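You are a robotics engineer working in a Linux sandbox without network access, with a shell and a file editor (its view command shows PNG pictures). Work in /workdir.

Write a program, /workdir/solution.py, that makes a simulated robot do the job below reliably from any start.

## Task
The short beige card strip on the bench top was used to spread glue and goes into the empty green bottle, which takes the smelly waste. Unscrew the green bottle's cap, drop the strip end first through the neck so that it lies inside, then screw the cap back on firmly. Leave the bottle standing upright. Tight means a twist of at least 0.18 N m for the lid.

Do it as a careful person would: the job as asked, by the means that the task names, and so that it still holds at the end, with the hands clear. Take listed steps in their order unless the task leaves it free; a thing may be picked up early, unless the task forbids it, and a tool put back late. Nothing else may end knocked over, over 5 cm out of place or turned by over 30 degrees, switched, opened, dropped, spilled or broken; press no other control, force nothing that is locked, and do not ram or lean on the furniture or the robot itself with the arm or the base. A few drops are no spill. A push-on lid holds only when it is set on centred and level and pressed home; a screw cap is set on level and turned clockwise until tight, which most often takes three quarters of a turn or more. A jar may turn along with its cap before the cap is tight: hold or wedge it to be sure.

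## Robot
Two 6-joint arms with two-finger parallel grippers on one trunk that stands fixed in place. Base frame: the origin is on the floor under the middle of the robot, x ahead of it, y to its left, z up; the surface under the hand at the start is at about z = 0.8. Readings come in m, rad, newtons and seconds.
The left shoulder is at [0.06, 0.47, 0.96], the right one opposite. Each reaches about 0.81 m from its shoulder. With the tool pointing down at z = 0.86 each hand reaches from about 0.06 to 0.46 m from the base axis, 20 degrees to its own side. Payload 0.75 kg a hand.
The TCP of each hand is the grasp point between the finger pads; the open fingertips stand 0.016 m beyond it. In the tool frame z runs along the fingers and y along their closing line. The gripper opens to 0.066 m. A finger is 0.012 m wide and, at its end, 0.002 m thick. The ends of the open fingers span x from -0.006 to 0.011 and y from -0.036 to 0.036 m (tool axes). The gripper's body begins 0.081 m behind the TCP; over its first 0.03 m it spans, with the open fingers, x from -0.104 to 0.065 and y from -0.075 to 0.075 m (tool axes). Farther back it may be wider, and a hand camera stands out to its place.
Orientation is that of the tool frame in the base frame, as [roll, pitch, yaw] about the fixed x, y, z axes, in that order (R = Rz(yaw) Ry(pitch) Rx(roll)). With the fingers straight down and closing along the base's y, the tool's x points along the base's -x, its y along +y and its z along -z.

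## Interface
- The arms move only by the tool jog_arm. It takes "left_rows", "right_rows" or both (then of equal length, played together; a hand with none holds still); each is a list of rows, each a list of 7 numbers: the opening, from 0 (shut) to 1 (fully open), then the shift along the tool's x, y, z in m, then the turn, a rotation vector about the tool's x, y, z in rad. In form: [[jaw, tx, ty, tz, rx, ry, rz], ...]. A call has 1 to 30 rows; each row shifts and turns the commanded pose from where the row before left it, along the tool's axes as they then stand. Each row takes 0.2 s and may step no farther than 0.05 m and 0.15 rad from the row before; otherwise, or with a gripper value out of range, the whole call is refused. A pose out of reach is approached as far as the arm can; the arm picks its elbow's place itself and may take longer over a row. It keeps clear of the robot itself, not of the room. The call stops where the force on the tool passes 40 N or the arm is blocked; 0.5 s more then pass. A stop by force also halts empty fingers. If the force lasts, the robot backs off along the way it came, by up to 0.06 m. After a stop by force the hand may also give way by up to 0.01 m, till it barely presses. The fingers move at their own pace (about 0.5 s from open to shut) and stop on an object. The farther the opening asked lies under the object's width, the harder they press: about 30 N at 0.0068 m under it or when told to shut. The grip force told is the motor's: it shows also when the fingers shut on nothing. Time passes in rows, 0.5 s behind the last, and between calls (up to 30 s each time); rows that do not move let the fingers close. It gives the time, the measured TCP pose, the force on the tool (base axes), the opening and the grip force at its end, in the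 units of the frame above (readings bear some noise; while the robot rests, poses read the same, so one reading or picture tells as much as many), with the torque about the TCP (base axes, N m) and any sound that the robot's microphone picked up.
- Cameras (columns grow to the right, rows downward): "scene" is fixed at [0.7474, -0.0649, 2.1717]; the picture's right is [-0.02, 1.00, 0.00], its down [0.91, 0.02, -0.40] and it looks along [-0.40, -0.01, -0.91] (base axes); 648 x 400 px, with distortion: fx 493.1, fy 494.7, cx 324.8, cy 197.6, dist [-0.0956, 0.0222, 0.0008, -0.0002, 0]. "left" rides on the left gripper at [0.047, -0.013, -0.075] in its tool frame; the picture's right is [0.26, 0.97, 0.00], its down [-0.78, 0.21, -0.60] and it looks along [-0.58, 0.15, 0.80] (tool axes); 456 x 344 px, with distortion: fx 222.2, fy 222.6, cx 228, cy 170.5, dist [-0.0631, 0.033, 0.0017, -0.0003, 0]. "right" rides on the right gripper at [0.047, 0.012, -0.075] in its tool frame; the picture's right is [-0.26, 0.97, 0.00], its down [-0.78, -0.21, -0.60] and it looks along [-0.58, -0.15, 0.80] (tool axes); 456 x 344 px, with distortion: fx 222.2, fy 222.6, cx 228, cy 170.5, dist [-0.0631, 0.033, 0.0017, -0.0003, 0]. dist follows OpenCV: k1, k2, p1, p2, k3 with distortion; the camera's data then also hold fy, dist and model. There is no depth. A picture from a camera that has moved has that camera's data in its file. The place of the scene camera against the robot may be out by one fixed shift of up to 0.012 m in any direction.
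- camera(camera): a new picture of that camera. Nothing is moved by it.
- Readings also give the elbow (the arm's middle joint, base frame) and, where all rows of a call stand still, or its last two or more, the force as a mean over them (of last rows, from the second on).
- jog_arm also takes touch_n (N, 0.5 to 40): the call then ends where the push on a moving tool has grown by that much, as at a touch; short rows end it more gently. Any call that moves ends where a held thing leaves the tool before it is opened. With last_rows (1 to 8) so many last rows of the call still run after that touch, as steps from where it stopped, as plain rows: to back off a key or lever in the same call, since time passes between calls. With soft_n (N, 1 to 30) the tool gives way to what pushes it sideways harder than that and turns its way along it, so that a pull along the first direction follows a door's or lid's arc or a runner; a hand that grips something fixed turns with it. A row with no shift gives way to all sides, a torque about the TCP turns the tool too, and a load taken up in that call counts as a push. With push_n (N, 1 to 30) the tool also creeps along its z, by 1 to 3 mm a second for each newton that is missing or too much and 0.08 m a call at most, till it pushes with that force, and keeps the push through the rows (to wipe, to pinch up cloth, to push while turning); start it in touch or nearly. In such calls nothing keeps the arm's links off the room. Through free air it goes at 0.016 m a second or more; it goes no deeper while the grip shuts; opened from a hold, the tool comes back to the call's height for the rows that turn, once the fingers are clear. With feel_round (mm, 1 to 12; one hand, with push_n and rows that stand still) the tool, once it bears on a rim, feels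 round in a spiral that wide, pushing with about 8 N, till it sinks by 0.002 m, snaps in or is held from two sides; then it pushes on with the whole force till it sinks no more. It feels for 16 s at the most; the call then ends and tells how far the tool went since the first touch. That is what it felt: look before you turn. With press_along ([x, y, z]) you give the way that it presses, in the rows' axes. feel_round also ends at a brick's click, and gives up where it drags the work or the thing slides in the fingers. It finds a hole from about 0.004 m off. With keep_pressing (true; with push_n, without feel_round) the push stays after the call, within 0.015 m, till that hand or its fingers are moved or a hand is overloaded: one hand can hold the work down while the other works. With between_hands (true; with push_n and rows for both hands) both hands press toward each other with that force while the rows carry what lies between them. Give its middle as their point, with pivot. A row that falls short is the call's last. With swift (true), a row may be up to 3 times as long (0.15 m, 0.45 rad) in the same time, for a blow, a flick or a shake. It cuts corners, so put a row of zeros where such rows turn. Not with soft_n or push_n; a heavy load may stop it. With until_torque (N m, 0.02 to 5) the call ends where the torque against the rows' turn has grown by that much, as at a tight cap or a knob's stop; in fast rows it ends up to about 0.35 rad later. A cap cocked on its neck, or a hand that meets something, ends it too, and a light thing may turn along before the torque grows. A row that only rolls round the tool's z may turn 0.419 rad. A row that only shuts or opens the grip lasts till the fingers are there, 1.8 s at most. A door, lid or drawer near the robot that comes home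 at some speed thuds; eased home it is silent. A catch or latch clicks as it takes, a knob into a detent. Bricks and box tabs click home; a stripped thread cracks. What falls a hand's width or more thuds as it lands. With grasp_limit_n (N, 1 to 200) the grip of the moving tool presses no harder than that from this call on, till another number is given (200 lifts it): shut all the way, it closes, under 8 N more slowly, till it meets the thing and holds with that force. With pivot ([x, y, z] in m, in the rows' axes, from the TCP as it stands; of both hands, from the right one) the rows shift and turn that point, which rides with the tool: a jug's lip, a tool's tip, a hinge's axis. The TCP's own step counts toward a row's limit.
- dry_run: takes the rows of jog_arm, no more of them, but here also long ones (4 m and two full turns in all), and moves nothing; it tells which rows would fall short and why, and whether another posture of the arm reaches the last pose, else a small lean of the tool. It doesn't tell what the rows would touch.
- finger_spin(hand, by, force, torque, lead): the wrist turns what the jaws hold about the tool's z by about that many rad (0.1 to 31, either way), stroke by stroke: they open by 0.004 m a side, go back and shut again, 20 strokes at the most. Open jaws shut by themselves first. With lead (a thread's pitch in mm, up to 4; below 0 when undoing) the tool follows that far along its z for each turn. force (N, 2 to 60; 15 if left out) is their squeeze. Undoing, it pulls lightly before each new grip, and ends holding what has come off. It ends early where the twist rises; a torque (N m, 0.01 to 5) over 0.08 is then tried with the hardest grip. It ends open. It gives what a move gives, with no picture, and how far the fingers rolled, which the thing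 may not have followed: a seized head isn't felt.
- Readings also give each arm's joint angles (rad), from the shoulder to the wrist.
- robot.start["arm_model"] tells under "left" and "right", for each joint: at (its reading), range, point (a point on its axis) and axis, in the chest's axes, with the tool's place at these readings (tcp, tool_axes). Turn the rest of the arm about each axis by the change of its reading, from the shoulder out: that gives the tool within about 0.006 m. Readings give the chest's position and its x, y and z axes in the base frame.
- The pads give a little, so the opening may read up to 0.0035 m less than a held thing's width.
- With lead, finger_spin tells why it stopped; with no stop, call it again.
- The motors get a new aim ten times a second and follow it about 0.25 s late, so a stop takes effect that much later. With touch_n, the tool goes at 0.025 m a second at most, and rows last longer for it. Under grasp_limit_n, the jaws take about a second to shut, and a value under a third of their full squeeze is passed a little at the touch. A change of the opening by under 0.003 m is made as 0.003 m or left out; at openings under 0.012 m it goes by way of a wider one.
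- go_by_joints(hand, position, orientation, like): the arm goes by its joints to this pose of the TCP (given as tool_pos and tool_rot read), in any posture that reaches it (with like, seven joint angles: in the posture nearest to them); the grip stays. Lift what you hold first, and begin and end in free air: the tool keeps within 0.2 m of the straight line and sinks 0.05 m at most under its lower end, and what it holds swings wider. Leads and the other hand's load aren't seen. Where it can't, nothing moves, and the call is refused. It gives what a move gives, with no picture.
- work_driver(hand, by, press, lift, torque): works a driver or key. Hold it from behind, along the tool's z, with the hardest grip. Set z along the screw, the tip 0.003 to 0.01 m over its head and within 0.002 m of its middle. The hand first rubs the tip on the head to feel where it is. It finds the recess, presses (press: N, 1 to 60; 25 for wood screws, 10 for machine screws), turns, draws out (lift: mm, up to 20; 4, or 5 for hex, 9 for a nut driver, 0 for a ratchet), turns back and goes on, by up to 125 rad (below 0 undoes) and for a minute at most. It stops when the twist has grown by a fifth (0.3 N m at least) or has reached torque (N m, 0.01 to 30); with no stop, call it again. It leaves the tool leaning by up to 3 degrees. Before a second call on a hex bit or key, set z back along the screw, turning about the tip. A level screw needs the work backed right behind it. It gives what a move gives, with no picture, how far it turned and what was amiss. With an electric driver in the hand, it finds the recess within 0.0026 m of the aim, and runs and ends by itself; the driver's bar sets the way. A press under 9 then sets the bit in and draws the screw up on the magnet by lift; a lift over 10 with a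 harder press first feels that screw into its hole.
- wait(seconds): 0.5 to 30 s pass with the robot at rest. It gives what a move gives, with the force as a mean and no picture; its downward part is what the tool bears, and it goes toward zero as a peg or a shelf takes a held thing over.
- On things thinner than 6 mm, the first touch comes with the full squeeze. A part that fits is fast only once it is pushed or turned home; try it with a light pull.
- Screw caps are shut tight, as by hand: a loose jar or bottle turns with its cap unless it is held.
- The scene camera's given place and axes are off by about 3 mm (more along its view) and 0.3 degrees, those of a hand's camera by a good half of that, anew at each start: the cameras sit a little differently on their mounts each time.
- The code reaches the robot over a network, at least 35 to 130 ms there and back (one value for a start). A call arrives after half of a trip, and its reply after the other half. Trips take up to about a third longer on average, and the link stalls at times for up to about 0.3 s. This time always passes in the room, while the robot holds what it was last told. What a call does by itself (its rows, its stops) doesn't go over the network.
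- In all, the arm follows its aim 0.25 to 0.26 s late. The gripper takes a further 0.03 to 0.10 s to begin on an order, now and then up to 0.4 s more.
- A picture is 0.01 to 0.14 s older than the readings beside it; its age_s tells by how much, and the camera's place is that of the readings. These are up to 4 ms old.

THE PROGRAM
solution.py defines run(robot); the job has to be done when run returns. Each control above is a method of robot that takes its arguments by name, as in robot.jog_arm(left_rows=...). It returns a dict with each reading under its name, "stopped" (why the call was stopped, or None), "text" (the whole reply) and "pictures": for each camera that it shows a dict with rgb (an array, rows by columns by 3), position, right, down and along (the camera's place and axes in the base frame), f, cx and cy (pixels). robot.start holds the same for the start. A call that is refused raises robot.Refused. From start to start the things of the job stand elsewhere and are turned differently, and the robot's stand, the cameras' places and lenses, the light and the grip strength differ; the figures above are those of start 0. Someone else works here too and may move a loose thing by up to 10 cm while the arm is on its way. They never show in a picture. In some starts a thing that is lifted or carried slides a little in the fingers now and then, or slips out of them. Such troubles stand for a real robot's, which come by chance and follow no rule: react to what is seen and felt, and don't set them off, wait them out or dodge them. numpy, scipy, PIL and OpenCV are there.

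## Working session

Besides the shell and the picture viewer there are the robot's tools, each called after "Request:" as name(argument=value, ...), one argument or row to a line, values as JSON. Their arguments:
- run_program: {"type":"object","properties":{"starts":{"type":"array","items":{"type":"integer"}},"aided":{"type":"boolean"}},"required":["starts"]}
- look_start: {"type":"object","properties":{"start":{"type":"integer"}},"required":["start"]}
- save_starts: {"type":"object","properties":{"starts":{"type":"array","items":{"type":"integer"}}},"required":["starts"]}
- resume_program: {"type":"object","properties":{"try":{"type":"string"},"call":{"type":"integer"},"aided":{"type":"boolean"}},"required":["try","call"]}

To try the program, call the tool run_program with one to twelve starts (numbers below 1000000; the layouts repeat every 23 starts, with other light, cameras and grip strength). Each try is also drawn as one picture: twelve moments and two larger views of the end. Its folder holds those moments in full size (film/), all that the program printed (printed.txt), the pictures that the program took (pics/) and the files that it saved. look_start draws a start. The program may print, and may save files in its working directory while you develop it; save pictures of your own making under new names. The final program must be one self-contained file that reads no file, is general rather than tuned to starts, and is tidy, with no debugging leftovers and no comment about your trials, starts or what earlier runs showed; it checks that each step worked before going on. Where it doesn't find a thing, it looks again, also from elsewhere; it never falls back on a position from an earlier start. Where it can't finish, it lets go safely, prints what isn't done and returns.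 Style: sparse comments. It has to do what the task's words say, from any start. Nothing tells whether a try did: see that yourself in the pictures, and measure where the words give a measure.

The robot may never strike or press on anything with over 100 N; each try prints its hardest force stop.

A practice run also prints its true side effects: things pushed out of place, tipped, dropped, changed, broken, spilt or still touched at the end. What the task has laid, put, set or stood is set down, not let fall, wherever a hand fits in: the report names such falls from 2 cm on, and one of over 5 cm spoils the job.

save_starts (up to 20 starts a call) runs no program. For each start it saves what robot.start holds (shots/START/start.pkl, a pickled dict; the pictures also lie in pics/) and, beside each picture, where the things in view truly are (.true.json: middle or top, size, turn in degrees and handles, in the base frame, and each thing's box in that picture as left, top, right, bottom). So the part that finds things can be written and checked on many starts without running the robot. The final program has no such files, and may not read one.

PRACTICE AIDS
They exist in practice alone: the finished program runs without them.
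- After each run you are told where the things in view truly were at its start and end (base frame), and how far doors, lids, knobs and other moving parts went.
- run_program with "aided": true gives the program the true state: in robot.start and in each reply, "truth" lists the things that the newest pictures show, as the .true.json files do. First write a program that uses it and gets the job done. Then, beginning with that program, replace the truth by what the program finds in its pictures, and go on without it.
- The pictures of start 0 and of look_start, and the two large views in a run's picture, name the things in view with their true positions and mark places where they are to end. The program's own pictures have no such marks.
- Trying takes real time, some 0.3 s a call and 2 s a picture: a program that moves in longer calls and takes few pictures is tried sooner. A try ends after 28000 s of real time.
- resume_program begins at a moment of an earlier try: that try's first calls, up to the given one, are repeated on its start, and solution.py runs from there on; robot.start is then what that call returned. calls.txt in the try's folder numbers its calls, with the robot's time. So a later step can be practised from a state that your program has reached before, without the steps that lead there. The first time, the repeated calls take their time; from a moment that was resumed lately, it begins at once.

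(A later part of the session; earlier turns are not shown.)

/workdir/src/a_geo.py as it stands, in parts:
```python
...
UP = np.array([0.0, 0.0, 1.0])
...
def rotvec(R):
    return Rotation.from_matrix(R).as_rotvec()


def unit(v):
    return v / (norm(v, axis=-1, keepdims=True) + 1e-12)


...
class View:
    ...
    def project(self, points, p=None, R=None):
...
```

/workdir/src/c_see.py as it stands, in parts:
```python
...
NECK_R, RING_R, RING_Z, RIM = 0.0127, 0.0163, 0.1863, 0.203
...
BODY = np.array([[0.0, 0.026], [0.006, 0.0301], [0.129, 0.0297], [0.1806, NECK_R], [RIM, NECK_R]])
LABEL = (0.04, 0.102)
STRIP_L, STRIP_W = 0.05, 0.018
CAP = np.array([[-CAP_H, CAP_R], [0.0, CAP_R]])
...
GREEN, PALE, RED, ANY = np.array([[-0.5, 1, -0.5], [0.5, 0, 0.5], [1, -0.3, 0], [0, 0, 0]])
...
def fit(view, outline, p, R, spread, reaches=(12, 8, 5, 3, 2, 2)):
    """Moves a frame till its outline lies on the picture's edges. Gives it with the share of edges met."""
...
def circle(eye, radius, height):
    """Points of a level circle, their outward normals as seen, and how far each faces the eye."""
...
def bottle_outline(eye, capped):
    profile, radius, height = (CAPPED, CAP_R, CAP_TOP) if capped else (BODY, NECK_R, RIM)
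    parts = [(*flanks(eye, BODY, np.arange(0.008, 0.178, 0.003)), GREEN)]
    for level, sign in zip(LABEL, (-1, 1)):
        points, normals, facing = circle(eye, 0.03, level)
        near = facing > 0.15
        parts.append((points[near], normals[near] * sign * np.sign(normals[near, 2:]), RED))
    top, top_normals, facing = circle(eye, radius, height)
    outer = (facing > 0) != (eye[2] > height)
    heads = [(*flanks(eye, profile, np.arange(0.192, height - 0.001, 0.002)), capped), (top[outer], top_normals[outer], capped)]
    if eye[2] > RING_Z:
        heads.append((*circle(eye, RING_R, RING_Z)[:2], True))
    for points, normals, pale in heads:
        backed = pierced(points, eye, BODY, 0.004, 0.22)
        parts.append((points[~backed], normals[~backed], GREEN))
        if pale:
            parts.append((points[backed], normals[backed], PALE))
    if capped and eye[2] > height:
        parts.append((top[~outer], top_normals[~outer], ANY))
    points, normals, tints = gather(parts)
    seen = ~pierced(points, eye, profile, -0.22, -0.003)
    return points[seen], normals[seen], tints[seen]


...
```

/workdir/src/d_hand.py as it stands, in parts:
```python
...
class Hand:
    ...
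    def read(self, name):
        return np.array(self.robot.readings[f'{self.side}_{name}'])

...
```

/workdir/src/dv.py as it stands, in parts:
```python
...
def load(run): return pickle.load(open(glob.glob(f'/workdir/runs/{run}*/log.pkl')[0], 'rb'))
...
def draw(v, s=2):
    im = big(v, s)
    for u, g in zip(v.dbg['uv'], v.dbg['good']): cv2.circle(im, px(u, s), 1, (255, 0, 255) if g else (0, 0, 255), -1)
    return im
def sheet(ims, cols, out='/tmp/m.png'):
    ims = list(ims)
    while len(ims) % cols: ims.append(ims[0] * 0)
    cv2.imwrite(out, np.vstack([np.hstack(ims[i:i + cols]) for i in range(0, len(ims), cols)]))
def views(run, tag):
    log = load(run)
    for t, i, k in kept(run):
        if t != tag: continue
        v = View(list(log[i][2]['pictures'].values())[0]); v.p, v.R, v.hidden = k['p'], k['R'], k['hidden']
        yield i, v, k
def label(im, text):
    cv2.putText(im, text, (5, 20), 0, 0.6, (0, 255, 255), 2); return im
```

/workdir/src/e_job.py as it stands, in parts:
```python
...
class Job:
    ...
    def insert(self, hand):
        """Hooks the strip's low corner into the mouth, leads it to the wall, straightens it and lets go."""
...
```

```bash
cd /workdir/runs; cat > /tmp/sec.sh <<'E'
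#!/bin/bash
awk -v a="$2" -v b="$3" '$0 ~ "===== "a {on=1} $0 ~ "===== "b {on=0} on' /workdir/runs/$1/out.txt | grep -av "${4:-^  [lr] t\|level innov\|  room}" | sed 's/np.float64//g; s/array//g; s/  */ /g' | cut -c1-170
E
/tmp/sec.sh 035_start28 'unscrew 0' 'put_back' 'level innov\|  room' | sed -n '8,80p'
```

```text
plan 2.7 ('right', ([-0.19, 0.98, 0. ]), (0.0), 0.66) [0.396 0.285 0.8 ] [0.296 0.16 0.8 ]
 l grip 0.05 0.0499 0.1 [0.2685 0.4487 1.1287]
 l t11 [0.3954 0.2855 1.0733] err [-0.2 0.7 -1.7] [ 0. 0.6 -0.2] F [-11.6 6.2 -5.1] gap 0.0499 q [-0.5 0.1 1.4 -0. 1.6 0. ]
 #7 pic left tle [0.388, 0.281, 0.901] -70 0 rip [0.359, 0.108, 0.801] 101 0 lid [0.388, 0.281, 0.998] -70 0
bottle [0.3825 0.2827 0.8 ] 1.0 [0.3886 0.2802 0.8007] [0.3888 0.28 1.0037] [ 0. 0. -0.] [0.93 0.93] 183
 l t15 [0.3893 0.28 1.062 ] err [ 0.5 -0.1 2. ] [ 0.1 0. -0.2] F [14.6 -7.3 6.8] gap 0.0499 q [-0.5 0.1 1.5 -0.1 1.6 -0. ]
 #9 pic left tle [0.388, 0.281, 0.901] -70 0 rip [0.359, 0.108, 0.801] 101 0 lid [0.388, 0.281, 0.998] -70 0
bottle [0.3863 0.28 0.8 ] 1.0 [0.3882 0.2795 0.8013] [0.3888 0.2801 1.0043] [-0.2 0.2 0. ] [0.87 0.87] 184
 l t20 [0.3878 0.2792 1.0338] err [-1. -0.9 -0.5] [ 0. -0.1 0.2] F [14.4 -6.8 4.3] gap 0.0499 q [-0.5 0.1 1.6 -0.1 1.5 -0. ]
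 l t21 [0.39 0.2809 1.0339] err [ 1.2 0.8 -0.4] [-0.1 -0. 0.3] F [-13.2 5.1 -6.9] gap 0.0499 q [-0.5 0.1 1.6 -0.1 1.5 -0. ]
 l t22 [0.3884 0.2796 1.0364] err [-0.4 -0.5 2.1] [-0.1 -0.2 -0.2] F [ 2.7 -1.2 -6.1] gap 0.0499 q [-0.5 0.1 1.6 -0.1 1.5 -0. ]
 #13 pic left tle [0.388, 0.281, 0.901] -70 0 rip [0.359, 0.108, 0.801] 101 0 lid [0.388, 0.281, 0.998] -70 0
bottle [0.3881 0.2806 0.8 ] 1.0 [0.3884 0.2794 0.8021] [0.3884 0.2802 1.0051] [-0.2 0. 0. ] [0.86 0.86] 184
 l t24 [0.3901 0.2796 1.0107] err [ 1.7 -0.6 -0.4] [ 0. 0. -0.2] F [1.2 0.2 6.6] gap 0.0499 q [-0.5 0.1 1.6 -0.1 1.4 -0. ]
 l t25 [0.3888 0.2804 1.012 ] err [0.3 0.3 0.9] [-0. -0.1 0.2] F [13.9 -7.5 2.8] gap 0.0499 q [-0.5 0.1 1.6 -0.1 1.4 -0. ]
 l grip 0 0.0316 32.8 [0.3884 0.2806 1.012 ]
 #17 pic left tle [0.388, 0.281, 0.902] -70 0 rip [0.359, 0.108, 0.801] 101 0 lid [0.387, 0.28, 0.999] -70 0
held bottle [ 0.3 -0.7 3.3] [-0. -0.4 0. ] 0.89 0.88 11
 l t31 [0.388 0.2808 1.0226] err [-0.4 0.2 -1.4] [0.2 0.3 0. ] F [ 0.9 -0.6 -8.9] gap 0.0316 q [-0.5 0.1 1.6 -0.1 1.5 -0. ]
 l t32 [0.3885 0.2805 1.0245] err [ 0.1 -0.2 0.5] [-0.1 -0.1 -0. ] F [ 4.9 -2.1 -3.1] gap 0.0316 q [-0.5 0.1 1.6 -0.1 1.5 -0. ]
 l t36 [0.2966 0.1619 1.022 ] err [ 0.3 1. -2. ] [ 0. -0.2 -0. ] F [-8.3 11.3 -6.9] gap 0.0316 q [-0.9 0.1 1.6 -0. 1.5 -0. ]
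 #21 pic left tle [0.296, 0.163, 0.911] -92 0 rip [0.359, 0.108, 0.801] 101 0 lid [0.295, 0.162, 1.008] -92 0
held bottle [-0.2 -0. 2.4] [ 0. -0.1 -0. ] 0.87 0.86 13
 l t40 [0.2966 0.1618 1.0155] err [-0.3 0.6 -0.4] [ 0.1 0. -0.1] F [ 1.8 -0.8 5.7] gap 0.0316 q [-0.9 0.1 1.6 -0. 1.4 -0. ]
 nudge [-0. -0. -0.0025] [0.2967 0.1616 1.0138] [ 1.5 -1. 6. ]
 nudge [-0. -0. -0.0025] [0.2966 0.1615 1.0121] [ 1.3 -1.7 8.5]
 nudge [-0. -0. -0.0025] [0.2972 0.1609 1.0119] [ 3.3 -2.1 12.6]
 nudge [-0. -0. -0.0025] [0.2979 0.1594 1.012 ] [ 7. -6.2 18.1]
 nudge [0. 0. 0.0062] [0.2974 0.1603 1.0123] [-5.4 6.7 -1. ]
 #28 pic left tle [0.296, 0.161, 0.902] -93 0 rip [0.359, 0.108, 0.801] 101 0 lid [0.296, 0.161, 0.999] -93 0
held bottle [59.1 1. 15.2] [ 0.7 -18.3 0. ] 0.82 0.81 18
STAND True [14.2 11.6 0. ] tle [0.296, 0.161, 0.902] -93 0 rip [0.359, 0.108, 0.801] 101 0 lid [0.296, 0.161, 0.999] -93 0
 l t50 [0.2567 0.2089 1.0175] err [-0.7 -0.3 0.6] [ 0.2 0.4 -0.1] F [ 0.9 -1.6 1.7] gap 0.0316 q [-0.9 0.1 1.6 -0.1 1.7 -0. ]
 l t51 [0.2579 0.2099 1.0145] err [0.4 0.7 2.5] [ 0.2 -0. -0.2] F [ 9.9 -12.3 3.3] gap 0.0316 q [-0.9 0.1 1.6 -0.1 1.7 -0. ]
 nudge [-0. -0. -0.0025] [0.258 0.2099 1.0114] [ 11.1 -12.1 2.9]
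 nudge [-0. -0. -0.0025] [0.2577 0.2102 1.0084] [ 9.9 -12.5 2.3]
 nudge [-0. -0. -0.0025] [0.2577 0.2101 1.0072] [ 9.3 -12.2 3.2]
 nudge [-0. -0. -0.0025] [0.2574 0.2102 1.0069] [ 9.4 -11.7 5.4]
 nudge [-0. -0. -0.0025] [0.2571 0.2106 1.0068] [ 8.6 -10.4 9. ]
 nudge [0. 0. 0.0074] [0.2563 0.2115 1.0079] [-2.3 2.7 -7.5]
 #37 pic left tle [0.235, 0.239, 0.903] -94 18 rip [0.359, 0.108, 0.801] 101 0 lid [0.253, 0.215, 0.995] -94 18
held bottle [49. 0.7 12.9] [ 0.6 -15.4 0. ] 0.88 0.87 16
STAND True [-2. -1.1 -0. ] tle [0.235, 0.239, 0.903] -94 18 rip [0.359, 0.108, 0.801] 101 0 lid [0.253, 0.215, 0.995] -94 18
SOUND heard: thud
 l grip 0.066 0.0655 0.1 [0.2565 0.211 1.0093]
Setback in unscrew: the bottle slid in the fingers
===== unscrew 1
 l grip 0.066 0.0655 0.0 [0.2567 0.2109 1.0096]
 l t66 [0.2577 0.2095 1.0698] err [ 1. -1.4 0.2] [ 0.2 -0. 0.4] F [-0.5 0.6 -7.4] gap 0.0655 q [-0.9 0.1 1.5 -0.1 1.9 -0. ]
 l t70 [0.2709 0.4497 1.1296] err [ 0.9 -0.3 -0.4] [ 0.2 -0.1 -0.3] F [ 9.7 -1.2 9.3] gap 0.0655 q [-0.1 -0.5 1.8 -0. 1.8 -0.1]
 #42 pic scene tle [0.191, 0.13, 0.075] 164 90 rip [0.359, 0.108, 0.801] 101 0
scene bottle [ 0.001 -0.299 0.8 ] 0.0
 l t74 [0.4033 0.3621 1.097 ] err [-0.7 -1.6 -3. ] [-0.2 0.6 0.2] F [-12.9 5.4 -6.5] gap 0.0655 q [-0.3 0. 1.4 -0.1 1.7 -0. ]
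 #44 pic left rip [0.359, 0.108, 0.801] 101 0
scene bottle [ 0.001 -0.299 0.8 ] 0.0
 l t80 [0.3114 0.2154 1.1001] err [0.5 3.5 0.1] [ 0.2 -0.2 -0.3] F [11.5 -9.5 8.1] gap 0.0655 q [-0.8 -0. 1.4 -0. 1.7 0. ]
 #46 pic left tle [0.191, 0.13, 0.075] 164 90 rip [0.359, 0.108, 0.801] 101 0
scene bottle [0.23 0.2125 0.8 ] 0.19
 l t86 [0.1894 0.1346 1.1012] err [-1.2 0. 1.2] [-0.1 -0. -0.1] F [ 0.5 -1.3 -3.9] gap 0.0655 q [-1.2 -0. 1.4 -0.1 1.7 -0. ]
 #48 pic left tle [0.191, 0.13, 0.075] 164 90 rip [0.359, 0.108, 0.801] 101 0
scene bottle [ 0.001 -0.299 0.8 ] 0.0
 l t94 [0.2689 0.4463 1.1298] err [-1.1 -3.7 -0.2] [-0.2 -0.5 -0.2] F [10.2 -2.7 5.8] gap 0.0655 q [-0.1 -0.5 1.8 -0.1 1.8 -0.1]
 r t97 [ 0.4071 -0.3662 1.096 ] err [ 3.1 -2.7 -4. ] [-0.3 0.5 -0.2] F [-12.6 -4.6 -7.3] gap 0.066 q [ 0.3 0. 1.4 -0. 1.7 -0. ]
 #51 pic right tle [0.191, 0.13, 0.075] 164 90 rip [0.359, 0.108, 0.801] 101 0
scene bottle [ 0.001 -0.299 0.8 ] 0.0
 r t104 [ 0.3123 -0.2083 1.1 ] err [ 1.4 3.4 -0. ] [-0.3 0. 0. ] F [2.1 2.9 4.8] gap 0.066 q [ 0.8 0. 1.4 -0. 1.7 0. ]
 #53 pic right tle [0.191, 0.13, 0.075] 164 90 rip [0.359, 0.108, 0.801] 101 0
scene bottle [ 0.001 -0.299 0.8 ] 0.0
 r t111 [ 0.1881 -0.1368 1.1014] err [-2.5 -2.5 1.4] [0.1 0.3 0.1] F [ 5.4 13.5 4.5] gap 0.066 q [ 1.2 0. 1.4 -0. 1.7 0. ]
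 #55 pic right tle [0.191, 0.13, 0.075] 164 90 rip [0.359, 0.108, 0.801] 101 0
scene bottle [ 0.001 -0.299 0.8 ] 0.0
 r t119 [ 0.2703 -0.4513 1.1282] err [ 0.3 -1.3 -1.8] [-0.1 -0.4 -0.4] F [10.9 3.6 7.8] gap 0.066 q [ 0.1 -0.5 1.8 -0. 1.8 0.2]
Setback in unscrew: no upright green bottle is in sight
```

```bash
cd /workdir/src; cat > /tmp/t20.py <<'E'
import sys; sys.path.insert(0,'/workdir/src')
from dv import *
from e_job import *
ims=[]
for run in sys.argv[1:]:
  log=load(run)
  for i,v,k in views(run,'load'):
    if k['name']!='bottle': continue
    p,R=k['pose']
    f=fit(v,partial(bottle_outline,capped=True),k['origin'],k['axes'],[1e-4]*5,(2,))
    t=[t for t in log[i][2]['truth'] if t['name']=='thinner bottle'][0]
    ims.append(label(cv2.resize(draw(v,2),(570,430),interpolation=cv2.INTER_AREA),'%s %d fit %.0f true %d q%.2f n%d'%(run[-7:],i,np.degrees(np.arccos(k['axes'][2,2])),t['tilt'],f[2],len(v.dbg['uv']))))
sheet(ims[:12],4)
print(len(ims))
E
python3 /tmp/t20.py 035_start28 035_start44; grep -a "held bottle\|STAND" /workdir/runs/035_start{44,6,25}/out.txt | cut -c15-120
```

```text
29
035_start44/out.txt:held bottle [-0.5 -0.5  1. ] [-0.7  0.5  0.1] 0.84 0.83 20
035_start44/out.txt:held bottle [-0.8 -0.   0.7] [-0.6  0.8 -0. ] 0.81 0.79 11
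035_start44/out.txt:held bottle [70.7  1.  17.3] [  0.2 -21.3   0. ] 0.9 0.78 2
035_start44/out.txt:STAND True [18.8 11.9 -0.3] tle [0.297, 0.072, 0.902] 67 1 rip [0.459, 0.11, 0.801] 12
035_start44/out.txt:held bottle [4.8 0.3 1.8] [-0.5 -1.  -0. ] 0.91 0.84 13
035_start44/out.txt:STAND True [-15.7  -9.9   0.3] tle [0.236, 0.165, 0.904] 66 18 rip [0.459, 0.11, 0.801
035_start44/out.txt:held bottle [4.2 0.4 0.2] [-0.5 -0.5 -0. ] 0.84 0.84 10
035_start44/out.txt:STAND True [-0.9 -0.5  0. ] tle [0.286, 0.085, 0.902] 67 1 rip [0.459, 0.11, 0.801] 12
035_start44/out.txt:held bottle [63.3  0.6 15.9] [  0.2 -19.4   0. ] 0.8 0.76 17
035_start44/out.txt:held bottle [53.1  0.2 12.8] [  0.  -16.4  -0. ] 0.9 0.9 6
035_start44/out.txt:held bottle [-1.8  0.4  2.4] [-0.3  0.4  0. ] 0.87 0.83 19
035_start44/out.txt:STAND True [ -9.4 -13.4   2.4] tle [0.435, 0.168, 0.903] 85 8 lid [0.442, 0.18, 0.999]
035_start44/out.txt:held bottle [63.3  0.3 16. ] [  0.2 -19.4   0. ] 0.91 0.83 5
035_start44/out.txt:STAND True [11.4 15.7 -2.8] tle [0.508, 0.121, 0.905] 85 19 lid [0.492, 0.148, 0.997] 
035_start44/out.txt:held bottle [50.8  0.5 12.5] [  0.2 -15.7   0. ] 0.9 0.78 4
035_start44/out.txt:STAND True [-2.1 -2.3  0.3] tle [0.424, 0.181, 0.903] 85 8 lid [0.434, 0.19, 1.0] 94 8
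035_start44/out.txt:held bottle [-0.7 -0.2  1.3] [-1.3  0.3  0.1] 0.86 0.85 10
035_start44/out.txt:held bottle [-0.8  0.1  1.7] [-1.1  0.2 -0. ] 0.86 0.85 19
035_start44/out.txt:held bottle [54.5  0.4 12.8] [ -0.5 -16.8  -0.1] 0.86 0.8 7
035_start44/out.txt:STAND True [ 9.4 14.3 -0.4] tle [0.454, 0.207, 0.902] 92 1 lid [0.456, 0.208, 0.999] 1
035_start44/out.txt:held bottle [-1.9  0.2  2.2] [-1.   0.4  0. ] 0.9 0.83 9
035_start44/out.txt:STAND True [ -8.8 -13.1   0.3] tle [0.38, 0.256, 0.907] 90 16 lid [0.403, 0.242, 1.0] 
035_start44/out.txt:held bottle [57.9  0.7 14.2] [ -0.4 -17.9  -0.1] 0.88 0.8 5
035_start44/out.txt:STAND True [ 9.9 15.4 -0.4] tle [0.448, 0.21, 0.904] 92 1 lid [0.449, 0.21, 1.001] 101
035_start44/out.txt:held bottle [-0.4  0.9  2.2] [-0.8 -0.1  0. ] 0.88 0.87 12
035_start44/out.txt:STAND True [ -9.6 -14.2   0.4] tle [0.364, 0.264, 0.905] 90 18 lid [0.39, 0.249, 0.997
035_start44/out.txt:held bottle [58.1  0.6 13.8] [ -0.1 -17.7  -0. ] 0.86 0.86 15
035_start44/out.txt:held bottle [-0.3 -0.1  1.3] [-0.7  0.2 -0. ] 0.91 0.86 20
035_start44/out.txt:held bottle [63.9  1.4 15.4] [  0.2 -19.5   0. ] 0.88 0.87 16
035_start44/out.txt:STAND True [10.6 16.6 -0. ] tle [0.533, 0.16, 0.918] 78 18 lid [0.507, 0.176, 1.01] 87
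035_start44/out.txt:held bottle [-0.5 -0.4  1.2] [-0.9  0.2  0. ] 0.91 0.71 12
035_start44/out.txt:STAND True [ -9.8 -15.6   0.1] tle [0.447, 0.215, 0.902] 79 1 lid [0.448, 0.214, 0.999
035_start44/out.txt:held bottle [62.3  1.2 14.5] [  0.2 -19.    0. ] 0.89 0.82 5
035_start44/out.txt:STAND True [ 9.8 15.9 -0.1] tle [0.526, 0.167, 0.91] 79 14 lid [0.505, 0.179, 1.004] 8
035_start44/out.txt:held bottle [-12.   -0.7   2. ] [-0.9  3.5  0. ] 0.86 0.79 15
035_start44/out.txt:STAND True [-11.1 -17.9   0.1] tle [0.441, 0.217, 0.907] 79 4 lid [0.446, 0.214, 1.004
035_start44/out.txt:held bottle [-0.4 -0.3  1.3] [-0.9  0.2  0. ] 0.86 0.86 15
035_start44/out.txt:held bottle [-0.6 -0.2  1.4] [-0.8  0.2 -0. ] 0.89 0.89 20
035_start44/out.txt:held bottle [-0.8 -0.1  1.6] [-0.8  0.3 -0.1] 0.88 0.87 16
035_start44/out.txt:STAND True [ 0.5  0.5 -0. ] tle [0.452, 0.206, 0.906] 79 1 lid [0.452, 0.208, 1.003] 8
035_start6/out.txt:held bottle [-0.4  2.1  6.1] [ 0.5 -0.   0.1] 0.73 0.72 9
035_start6/out.txt:held bottle [-1.1  1.8  6.7] [0.4 0.2 0.1] 0.72 0.71 9
035_start6/out.txt:held bottle [-1.4  2.1  6.6] [0.5 0.4 0.1] 0.7 0.7 6
035_start6/out.txt:STAND True [-0.6  0.4  0. ] tle [0.244, 0.142, 0.902] -179 1 rip [0.447, -0.084, 0.801]
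035_start6/out.txt:held bottle [-0.4  3.2  5.6] [ 0.9  0.3 -0. ] 0.69 0.64 8
035_start6/out.txt:held bottle [-0.1  3.2  6.9] [ 0.9  0.4 -0. ] 0.71 0.71 5
035_start6/out.txt:held bottle [-0.8  3.   6.8] [ 1.   0.6 -0. ] 0.73 0.73 6
035_start6/out.txt:STAND True [-0.2  0.4  0. ] tle [0.304, 0.042, 0.901] 172 0 lid [0.304, 0.042, 0.998] -
035_start25/out.txt:held bottle [-1.1  1.1  1.8] [ 0.1  0.  -0. ] 0.75 0.72 11
035_start25/out.txt:held bottle [-1.1  1.1  1.9] [ 0.1 -0.1 -0. ] 0.72 0.69 12
035_start25/out.txt:held bottle [-1.1  1.4  1.6] [ 0.2 -0.  -0. ] 0.74 0.69 12
035_start25/out.txt:STAND True [-0.9  0.2  0. ] tle [0.298, 0.157, 0.902] -40 1 rip [0.425, 0.103, 0.801] 
035_start25/out.txt:held bottle [-5.5 -1.5  2.3] [ 0.1  0.1 -0. ] 0.74 0.61 8
035_start25/out.txt:held bottle [-5.1 -1.7  2.3] [0.2 0.1 0. ] 0.74 0.66 6
035_start25/out.txt:held bottle [-5.8 -1.7  2.6] [0.2 0.5 0. ] 0.75 0.63 5
035_start25/out.txt:STAND True [-0.3  0.1  0. ] tle [0.393, 0.197, 0.902] -46 0 lid [0.393, 0.196, 0.999] 
```

View /tmp/m.png

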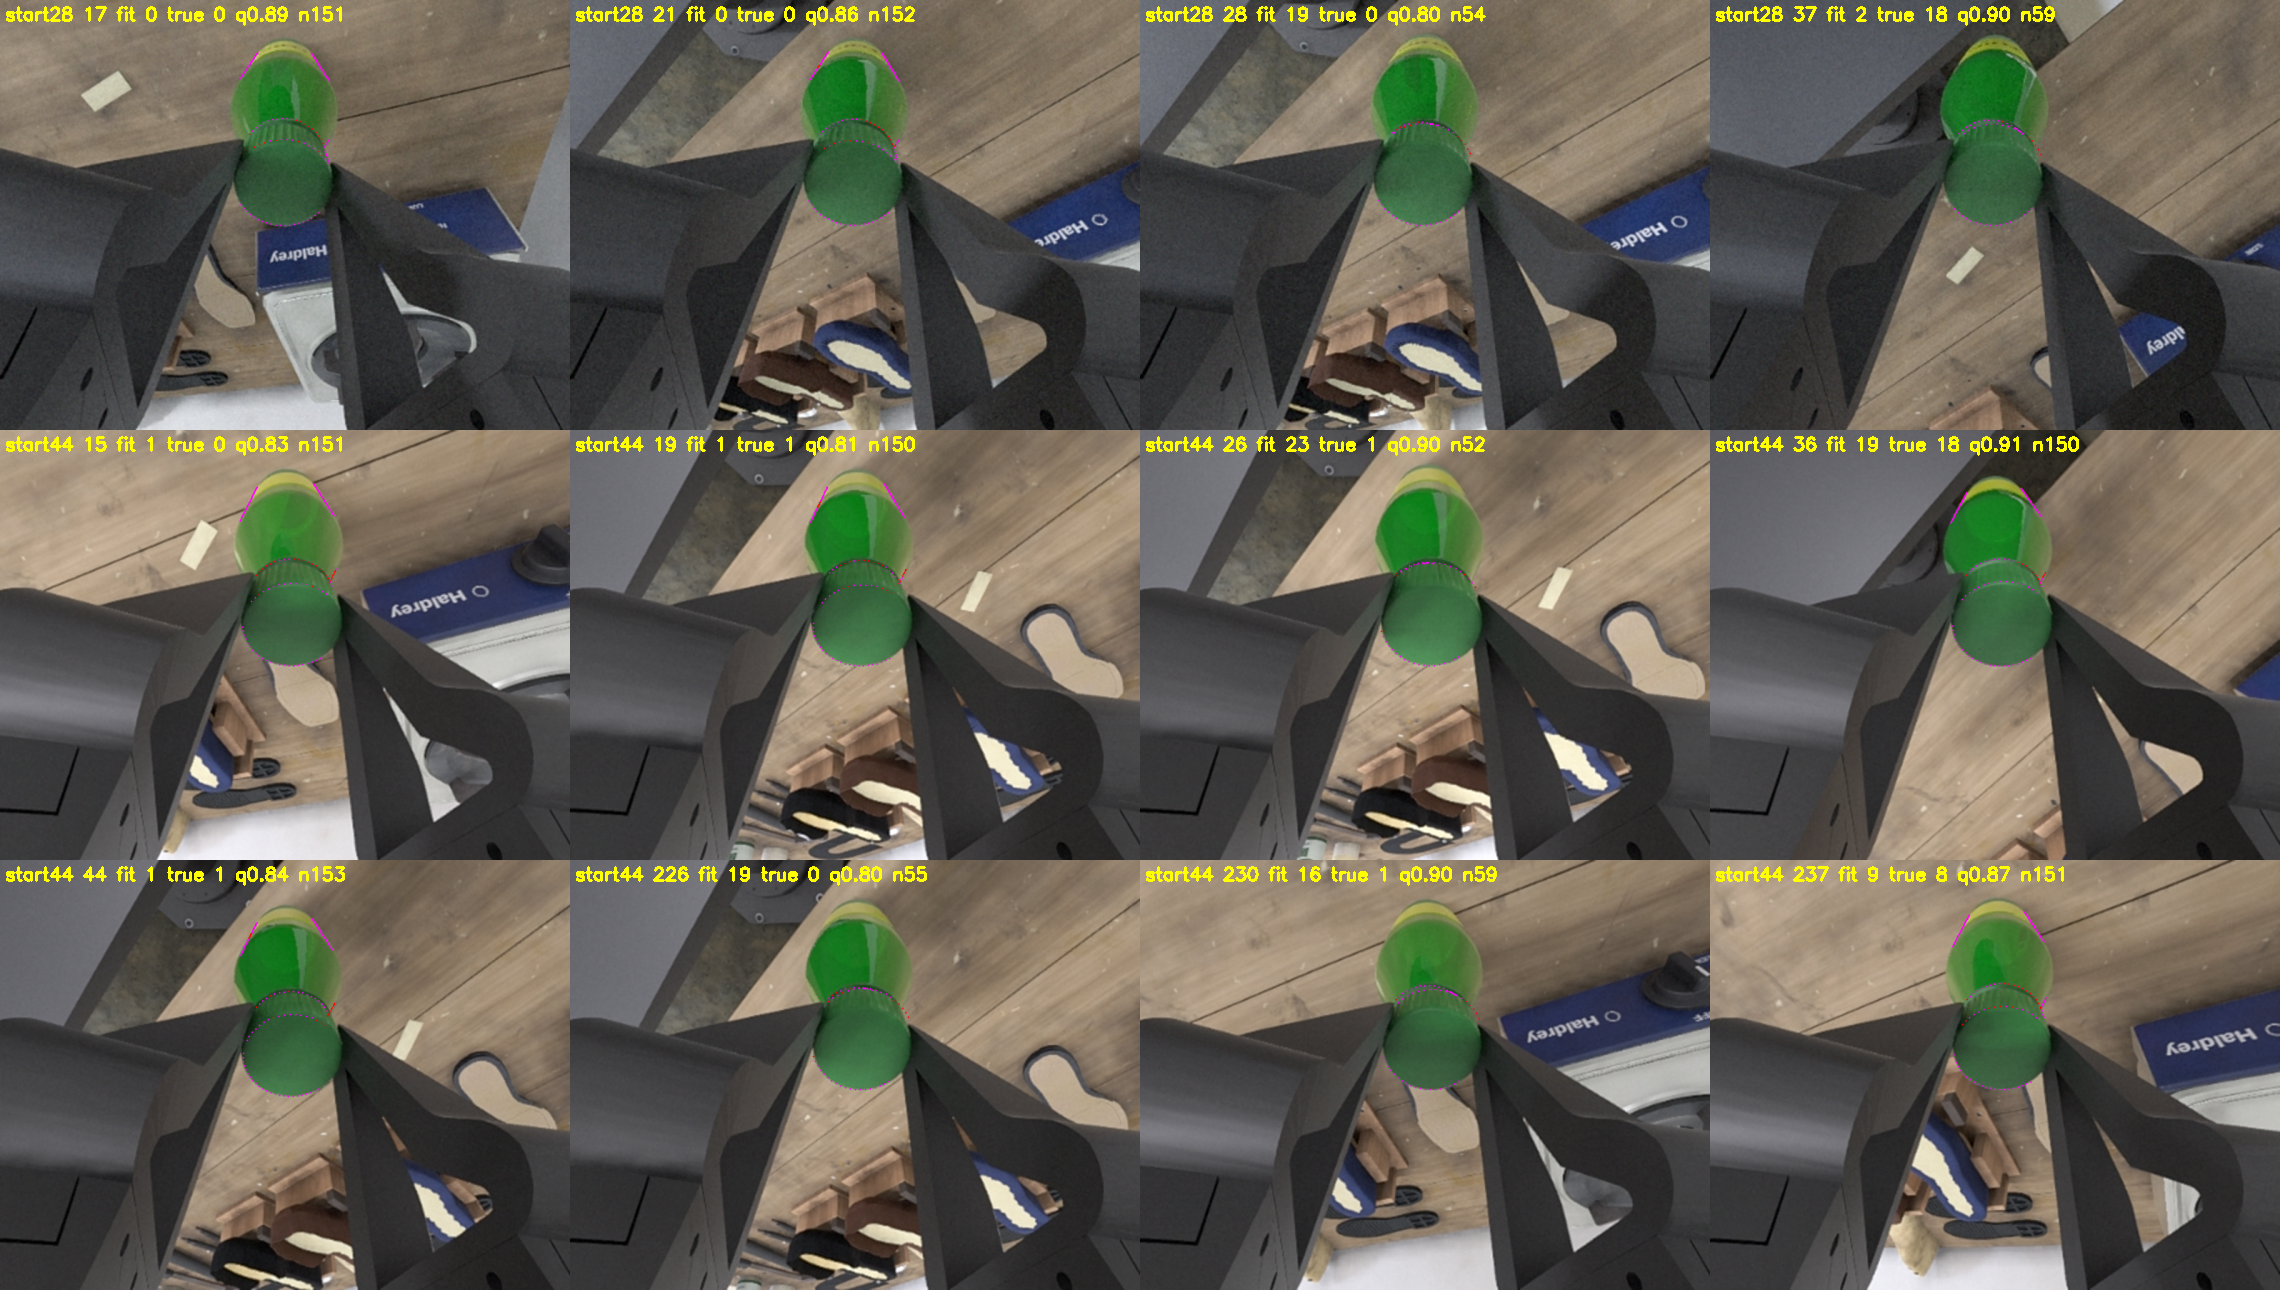

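```bash
cd /workdir/src; python3 - <<'E'
s=open('c_see.py').read()
a="""    top, top_normals, facing = circle(eye, radius, height)
    outer"""
b="""    shoulder, normals, facing = circle(eye, *BODY[2, ::-1])
    crease = (facing < 0) & (facing + TAPER * unit(eye - shoulder)[:, 2] > 0)
    parts.append((shoulder[crease], normals[crease], GREEN))
    top, top_normals, facing = circle(eye, radius, height)
    outer"""
assert a in s
s=s.replace(a,b).replace("LABEL = (0.04, 0.102)\n","LABEL, TAPER = (0.04, 0.102), 0.33\n")
open('c_see.py','w').write(s)
E
cat > /tmp/t21.py <<'E'
import sys,time; sys.path.insert(0,'/workdir/src')
from dv import *
from e_job import *
for run in sys.argv[1:]:
  log=load(run); out=[]
  for i,v,k in views(run,'load'):
    if k['name']!='bottle': continue
    p,R=k['pose']; t0=time.time()
    fits=[fit(v,partial(bottle_outline,capped=True),p+R@o,R@A,[0.02,0.004,0.01,0.03,0.2],(24,14,8,4,2,2)) for o,A in k['seats']]
    pit=np.array([np.degrees(rotvec((R@k['seats'][0][1]).T@f[1])[1]) for f in fits]); q=np.array([f[2] for f in fits]); b=q.argmax()
    far=np.abs(pit-pit[b])>3
    t=[t for t in log[i][2]['truth'] if t['name']=='thinner bottle'][0]
    print(run[-7:],i,'pitch %.1f world %.1f true %d q %.2f nominal %.2f rival %.2f (%.0f) %.1fs'%(pit[b],np.degrees(np.arccos(fits[b][1][2,2])),t['tilt'],q[b],q[0],q[far].max(initial=0),pit[far][q[far].argmax()] if far.any() else 0,time.time()-t0))
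E
python3 /tmp/t21.py 035_start28 035_start44 035_start6 | awk 'NR<22 || /start6/'; for r in 6 25 44; do /tmp/sec.sh 035_start$r 'drop_strip 0' 'drop_strip 1' | tail -24 | cut -c1-150; done
```

```text
start28 17 pitch -0.4 world 0.4 true 0 q 0.90 nominal 0.90 rival 0.68 (-6) 1.5s
start28 21 pitch -0.1 world 0.4 true 0 q 0.88 nominal 0.86 rival 0.62 (-5) 1.4s
start28 28 pitch 0.8 world 0.2 true 0 q 0.83 nominal 0.82 rival 0.66 (-5) 1.6s
start28 37 pitch 0.7 world 17.9 true 18 q 0.89 nominal 0.89 rival 0.66 (-16) 1.6s
start44 15 pitch 0.5 world 0.8 true 0 q 0.87 nominal 0.87 rival 0.56 (-19) 1.5s
start44 19 pitch 0.8 world 1.1 true 1 q 0.83 nominal 0.82 rival 0.69 (-6) 1.4s
start44 26 pitch 1.9 world 0.9 true 1 q 0.81 nominal 0.54 rival 0.63 (-5) 1.4s
start44 36 pitch -1.0 world 19.1 true 18 q 0.91 nominal 0.91 rival 0.66 (-4) 1.5s
start44 44 pitch -0.5 world 1.4 true 1 q 0.85 nominal 0.85 rival 0.71 (-7) 1.4s
start44 226 pitch 0.3 world 0.5 true 0 q 0.78 nominal 0.78 rival 0.66 (-6) 1.5s
start44 230 pitch 0.2 world 1.0 true 1 q 0.84 nominal 0.83 rival 0.66 (-6) 1.5s
start44 237 pitch 0.4 world 8.6 true 8 q 0.89 nominal 0.89 rival 0.68 (-6) 1.4s
start44 250 pitch 0.5 world 19.5 true 19 q 0.86 nominal 0.85 rival 0.70 (-6) 1.4s
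start44 258 pitch 0.5 world 8.2 true 8 q 0.86 nominal 0.86 rival 0.62 (-17) 1.4s
start44 277 pitch 0.2 world 1.3 true 1 q 0.88 nominal 0.88 rival 0.64 (-3) 1.4s
start44 281 pitch 0.2 world 1.2 true 1 q 0.87 nominal 0.87 rival 0.69 (-6) 1.4s
start44 287 pitch 0.7 world 1.5 true 1 q 0.84 nominal 0.82 rival 0.69 (-5) 1.4s
start44 296 pitch 0.4 world 16.6 true 16 q 0.90 nominal 0.89 rival 0.65 (-6) 1.4s
start44 305 pitch 0.8 world 1.2 true 1 q 0.83 nominal 0.83 rival 0.61 (-18) 1.4s
start44 314 pitch -0.1 world 18.0 true 18 q 0.88 nominal 0.88 rival 0.72 (-7) 1.4s
start44 330 pitch 0.1 world 0.7 true 0 q 0.87 nominal 0.87 rival 0.71 (-6) 1.4s
_start6 21 pitch -0.0 world 0.5 true 0 q 0.73 nominal 0.72 rival 0.47 (-6) 1.1s
_start6 25 pitch 0.2 world 0.1 true 0 q 0.72 nominal 0.68 rival 0.48 (7) 1.1s
_start6 31 pitch 0.2 world 1.0 true 1 q 0.68 nominal 0.65 rival 0.50 (10) 1.1s
_start6 187 pitch 0.3 world 1.0 true 1 q 0.69 nominal 0.64 rival 0.46 (7) 1.1s
_start6 191 pitch 0.4 world 1.2 true 1 q 0.70 nominal 0.69 rival 0.55 (-4) 1.1s
_start6 198 pitch 0.5 world 0.5 true 0 q 0.72 nominal 0.70 rival 0.48 (-3) 1.1s
 #85 pic right tle [0.244, 0.144, 0.901] -179 0 rip [0.198, 0.09, 1.045] -31 90 lid [0.317, 0.343, 0.808] 24 0
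bottle [0.2597 0.151 0.8 ] 0.86 [0.2432 0.1408 0.8058] [0.2426 0.1391 1.0088] [ 0.5 -0.2 -0. ] [0.4 0.9] 172
 #87 pic right tle [0.244, 0.144, 0.901] -179 0 rip [0.234, 0.147, 1.049] -31 89 lid [0.317, 0.343, 0.808] 24 0
bottle [0.2553 0.1376 0.8 ] 0.18 [0.2459 0.1397 0.7998] [0.2459 0.1395 1.0028] [ 0.1 0. -0. ] [0.32 0.52] 31
MOUTH [-2.7 -6. 2.1]
CORNER (0.004, -0.004) [ 4.2 -1.2 -0.6] tle [0.244, 0.144, 0.901] -179 0 rip [0.236, 0.148, 1.028] -31 89 lid [0.317, 0.343, 0.808] 24 0
CORNER (0.011, -0.005) [10.3 -6.3 -0.3] tle [0.242, 0.145, 0.902] -179 1 rip [0.231, 0.151, 1.022] -31 89 lid [0.317, 0.343, 0.808] 24 0
 #94 pic right tle [0.242, 0.145, 0.902] -179 1 rip [0.231, 0.151, 1.022] -31 89 lid [0.317, 0.343, 0.808] 24 0
held strip [2.5 0.7 1. ] [-0.5 3.7 -0. ] 0.99 0.99 14
TIP moved [-0.1 0.1 -0.1]
CORNER (0.012, -0.007, 0.25) [12. -8.7 -0.3] tle [0.242, 0.145, 0.902] -179 1 rip [0.236, 0.148, 1.021] -31 90 lid [0.317, 0.343, 0.808] 24 0
CORNER (0.012, -0.012, 0) [ 12.1 -13.5 0.6] tle [0.243, 0.144, 0.902] -179 0 rip [0.242, 0.146, 1.016] -45 90 lid [0.317, 0.343, 0.808] 24 0
CORNER (0.009, -0.018, 0) [ 8.6 -18. -0.2] tle [0.244, 0.144, 0.902] -179 0 rip [0.245, 0.143, 1.011] -21 90 lid [0.317, 0.343, 0.808] 24 0
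 #98 pic right tle [0.244, 0.144, 0.902] -179 0 rip [0.245, 0.143, 1.011] -21 90 lid [0.317, 0.343, 0.808] 24 0
held strip [ 2.1 0.9 -0.7] [-1. 3.9 0.1] 0.99 0.98 17
TIP moved [ 1. 0.5 -1.5]
SOUND heard: thud
 r grip 0.04 0.0396 0.0 [0.235 0.1239 1.0308]
 r grip 0.066 0.0655 0.0 [0.2354 0.124 1.031 ]
 #106 pic left tle [0.244, 0.144, 0.901] -179 0 rip [0.244, 0.144, 0.811] 103 167 lid [0.317, 0.343, 0.808] 24 0
bottle [0.2453 0.1386 0.8 ] 0.98 [0.2469 0.1407 0.8024] [0.2439 0.1414 1.0053] [-0.2 -0.8 -0. ] [0.94 0.94] 154
 #108 pic left tle [0.244, 0.144, 0.901] -179 0 rip [0.244, 0.144, 0.811] 103 167 lid [0.317, 0.343, 0.808] 24 0
bottle [0.2275 0.1372 0.8 ] 0.98 [0.2428 0.1415 0.8006] [0.2428 0.1415 1.0036] [-0. -0. 0.] [0.18 0.43] 60
Setback in drop_strip: the bottle is not where it was
 #86 pic right tle [0.298, 0.158, 0.901] -39 0 rip [0.25, 0.107, 1.046] -35 90 lid [0.362, 0.358, 0.808] 153 0
bottle [0.3178 0.1793 0.8 ] 0.15 [0.2964 0.1619 0.8036] [0.2963 0.162 1.0066] [-0. -0. -0.] [0.28 0.98] 54
 #88 pic right tle [0.298, 0.158, 0.901] -39 0 rip [0.29, 0.162, 1.049] -35 90 lid [0.362, 0.358, 0.808] 153 0
bottle [0.3105 0.1641 0.8 ] 0.4 [0.2974 0.1635 0.8012] [0.2975 0.1624 1.0041] [0.3 0. 0. ] [0.75 0.79] 67
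MOUTH [-0.8 -2.5 1. ]
CORNER (0.004, -0.004) [ 2.1 -1.5 0.7] tle [0.298, 0.158, 0.901] -39 0 rip [0.294, 0.162, 1.028] -35 90 lid [0.362, 0.358, 0.808] 153 0
CORNER (0.011, -0.005) [10.3 -5.8 0.1] tle [0.297, 0.159, 0.902] -39 1 rip [0.287, 0.167, 1.023] -35 90 lid [0.362, 0.358, 0.808] 153 0
 #93 pic right tle [0.297, 0.159, 0.902] -39 1 rip [0.287, 0.167, 1.023] -35 90 lid [0.362, 0.358, 0.808] 153 0
held strip [ 5.1 -0.1 -3.2] [-0.5 -0.4 0. ] 0.98 0.98 10
TIP moved [-0.7 -0. 1.4]
CORNER (0.012, -0.007, 0.25) [11.4 -6.5 0. ] tle [0.297, 0.159, 0.902] -39 1 rip [0.291, 0.164, 1.023] -35 90 lid [0.362, 0.358, 0.808] 153 0
CORNER (0.012, -0.012, 0) [ 12.1 -11.4 -0.4] tle [0.297, 0.159, 0.902] -39 0 rip [0.295, 0.16, 1.017] -17 90 lid [0.362, 0.358, 0.808] 153 0
CORNER (0.009, -0.018, 0) [ 7.9 -17.3 0.1] tle [0.298, 0.158, 0.902] -39 0 rip [0.299, 0.158, 1.011] -16 90 lid [0.362, 0.358, 0.808] 153 0
 #97 pic right tle [0.298, 0.158, 0.902] -39 0 rip [0.299, 0.158, 1.011] -16 90 lid [0.362, 0.358, 0.808] 153 0
held strip [ 5.2 -0.2 -3.8] [ 0.2 -0.4 0. ] 0.95 0.95 3
TIP moved [-0.1 -0.7 1.2]
SOUND heard: thud
 r grip 0.04 0.0403 0.0 [0.2865 0.1452 1.0246]
 r grip 0.066 0.0661 0.1 [0.2861 0.1451 1.0234]
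 #105 pic left tle [0.298, 0.158, 0.901] -39 0 rip [0.298, 0.158, 0.809] -145 10 lid [0.362, 0.358, 0.808] 153 0
bottle [0.3013 0.153 0.8 ] 1.0 [0.2992 0.1609 0.8031] [0.2964 0.1618 1.0061] [-0.2 -0.8 0. ] [0.91 0.91] 152
 #107 pic left tle [0.298, 0.158, 0.901] -39 0 rip [0.298, 0.158, 0.809] -145 10 lid [0.362, 0.358, 0.808] 153 0
bottle [0.3022 0.146 0.8 ] 0.94 [0.2883 0.1677 0.7999] [0.2882 0.1678 1.0029] [-0. -0. -0.] [0.18 0.23] 60
Setback in drop_strip: the bottle is not where it was
 #118 pic left tle [0.287, 0.088, 0.901] 67 0 rip [0.232, 0.133, 1.046] -137 90 lid [0.364, 0.336, 0.808] -96 0
bottle [0.2925 0.0774 0.8 ] 0.16 [0.2716 0.0906 0.8022] [0.2714 0.0903 1.0052] [ 0.1 -0. -0. ] [0.26 0.96] 56
 #120 pic left tle [0.287, 0.088, 0.901] 67 0 rip [0.279, 0.085, 1.048] -136 90 lid [0.364, 0.336, 0.808] -96 0
bottle [0.2839 0.0906 0.8 ] 0.29 [0.2756 0.0881 0.7959] [0.275 0.0894 0.9989] [-0.4 -0.2 0. ] [0.77 0.77] 60
MOUTH [-2. -6.3 3.1]
CORNER (0.004, -0.004) [ 4.9 -3.7 0.9] tle [0.287, 0.088, 0.901] 67 0 rip [0.28, 0.081, 1.026] -136 90 lid [0.364, 0.336, 0.808] -96 0
CORNER (0.011, -0.005) [11.2 -4.8 0.2] tle [0.286, 0.087, 0.902] 67 1 rip [0.275, 0.078, 1.025] -137 90 lid [0.364, 0.336, 0.808] -96 0
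 #126 pic left tle [0.286, 0.087, 0.902] 67 1 rip [0.275, 0.078, 1.025] -137 90 lid [0.364, 0.336, 0.808] -96 0
held strip [ 1.5 2.8 -2. ] [ 1.3 -0.3 -0. ] 1.0 1.0 13
TIP moved [-0.2 0.1 -0.1]
CORNER (0.012, -0.007, 0.25) [11.9 -6.2 0.3] tle [0.286, 0.087, 0.902] 67 1 rip [0.28, 0.082, 1.023] -139 91 lid [0.364, 0.336, 0.808] -96 0
CORNER (0.012, -0.012, 0) [ 11.5 -11.5 -0.2] tle [0.287, 0.088, 0.902] 67 0 rip [0.285, 0.087, 1.016] -165 90 lid [0.364, 0.336, 0.808] -96 0
CORNER (0.009, -0.018, 0) [ 10.3 -17.6 0.1] tle [0.287, 0.088, 0.901] 67 0 rip [0.286, 0.088, 1.01] -156 90 lid [0.364, 0.336, 0.808] -96 0
 #130 pic left tle [0.287, 0.088, 0.901] 67 0 rip [0.286, 0.088, 1.01] -156 90 lid [0.364, 0.336, 0.808] -96 0
held strip [ 1.6 2.3 -2.3] [ 0.9 -0.1 0. ] 1.0 1.0 17
TIP moved [ 0.1 -0.1 -0.1]
SOUND heard: thud
 l grip 0.04 0.0395 0.1 [0.2612 0.1037 1.0213]
 l grip 0.066 0.0655 0.0 [0.2615 0.1036 1.0218]
 #135 pic left tle [0.287, 0.088, 0.901] 67 0 rip [0.287, 0.089, 0.811] -30 14 lid [0.364, 0.336, 0.808] -96 0
bottle [0.277 0.0807 0.8 ] 1.0 [0.2756 0.0886 0.802 ] [0.2733 0.0895 1.005 ] [-0.2 -0.6 -0. ] [0.9 0.9] 154
 #137 pic left tle [0.287, 0.088, 0.901] 67 0 rip [0.287, 0.089, 0.811] -30 14 lid [0.364, 0.336, 0.808] -96 0
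bottle [0.2555 0.0877 0.8 ] 0.96 [0.2726 0.0894 0.8005] [0.2725 0.0894 1.0035] [-0. -0. -0.] [0.06 0.43] 60
Setback in drop_strip: the bottle is not where it was
```

```bash
cd /workdir/src; cat > /tmp/t22.py <<'E'
import sys,time; sys.path.insert(0,'/workdir/src')
from dv import *
from e_job import *
ims=[]
for run,ns in (('035_start6',(106,108)),('035_start25',(105,107)),('035_start44',(135,137))):
  for i,v,k in views(run,'bottle'):
    if i not in ns: continue
    fits=[fit(v,partial(bottle_outline,capped=False),s,np.eye(3),[0.02,0.02,0.002,0.01,0.01]) for s in (k['before'],)]
    c=v.project(k['before']+RIM*UP).round().astype(int)
    im=draw(v,4); x,y=c*4
    im=np.pad(im,((300,300),(300,300),(0,0)))[y:y+600,x:x+600]
    ims.append(label(im.copy(),'%s %d q%.2f'%(run,i,fits[0][2])))
sheet(ims[0::2]+ims[1::2],3)
E
python3 /tmp/t22.py
```

```text
(no output)
```

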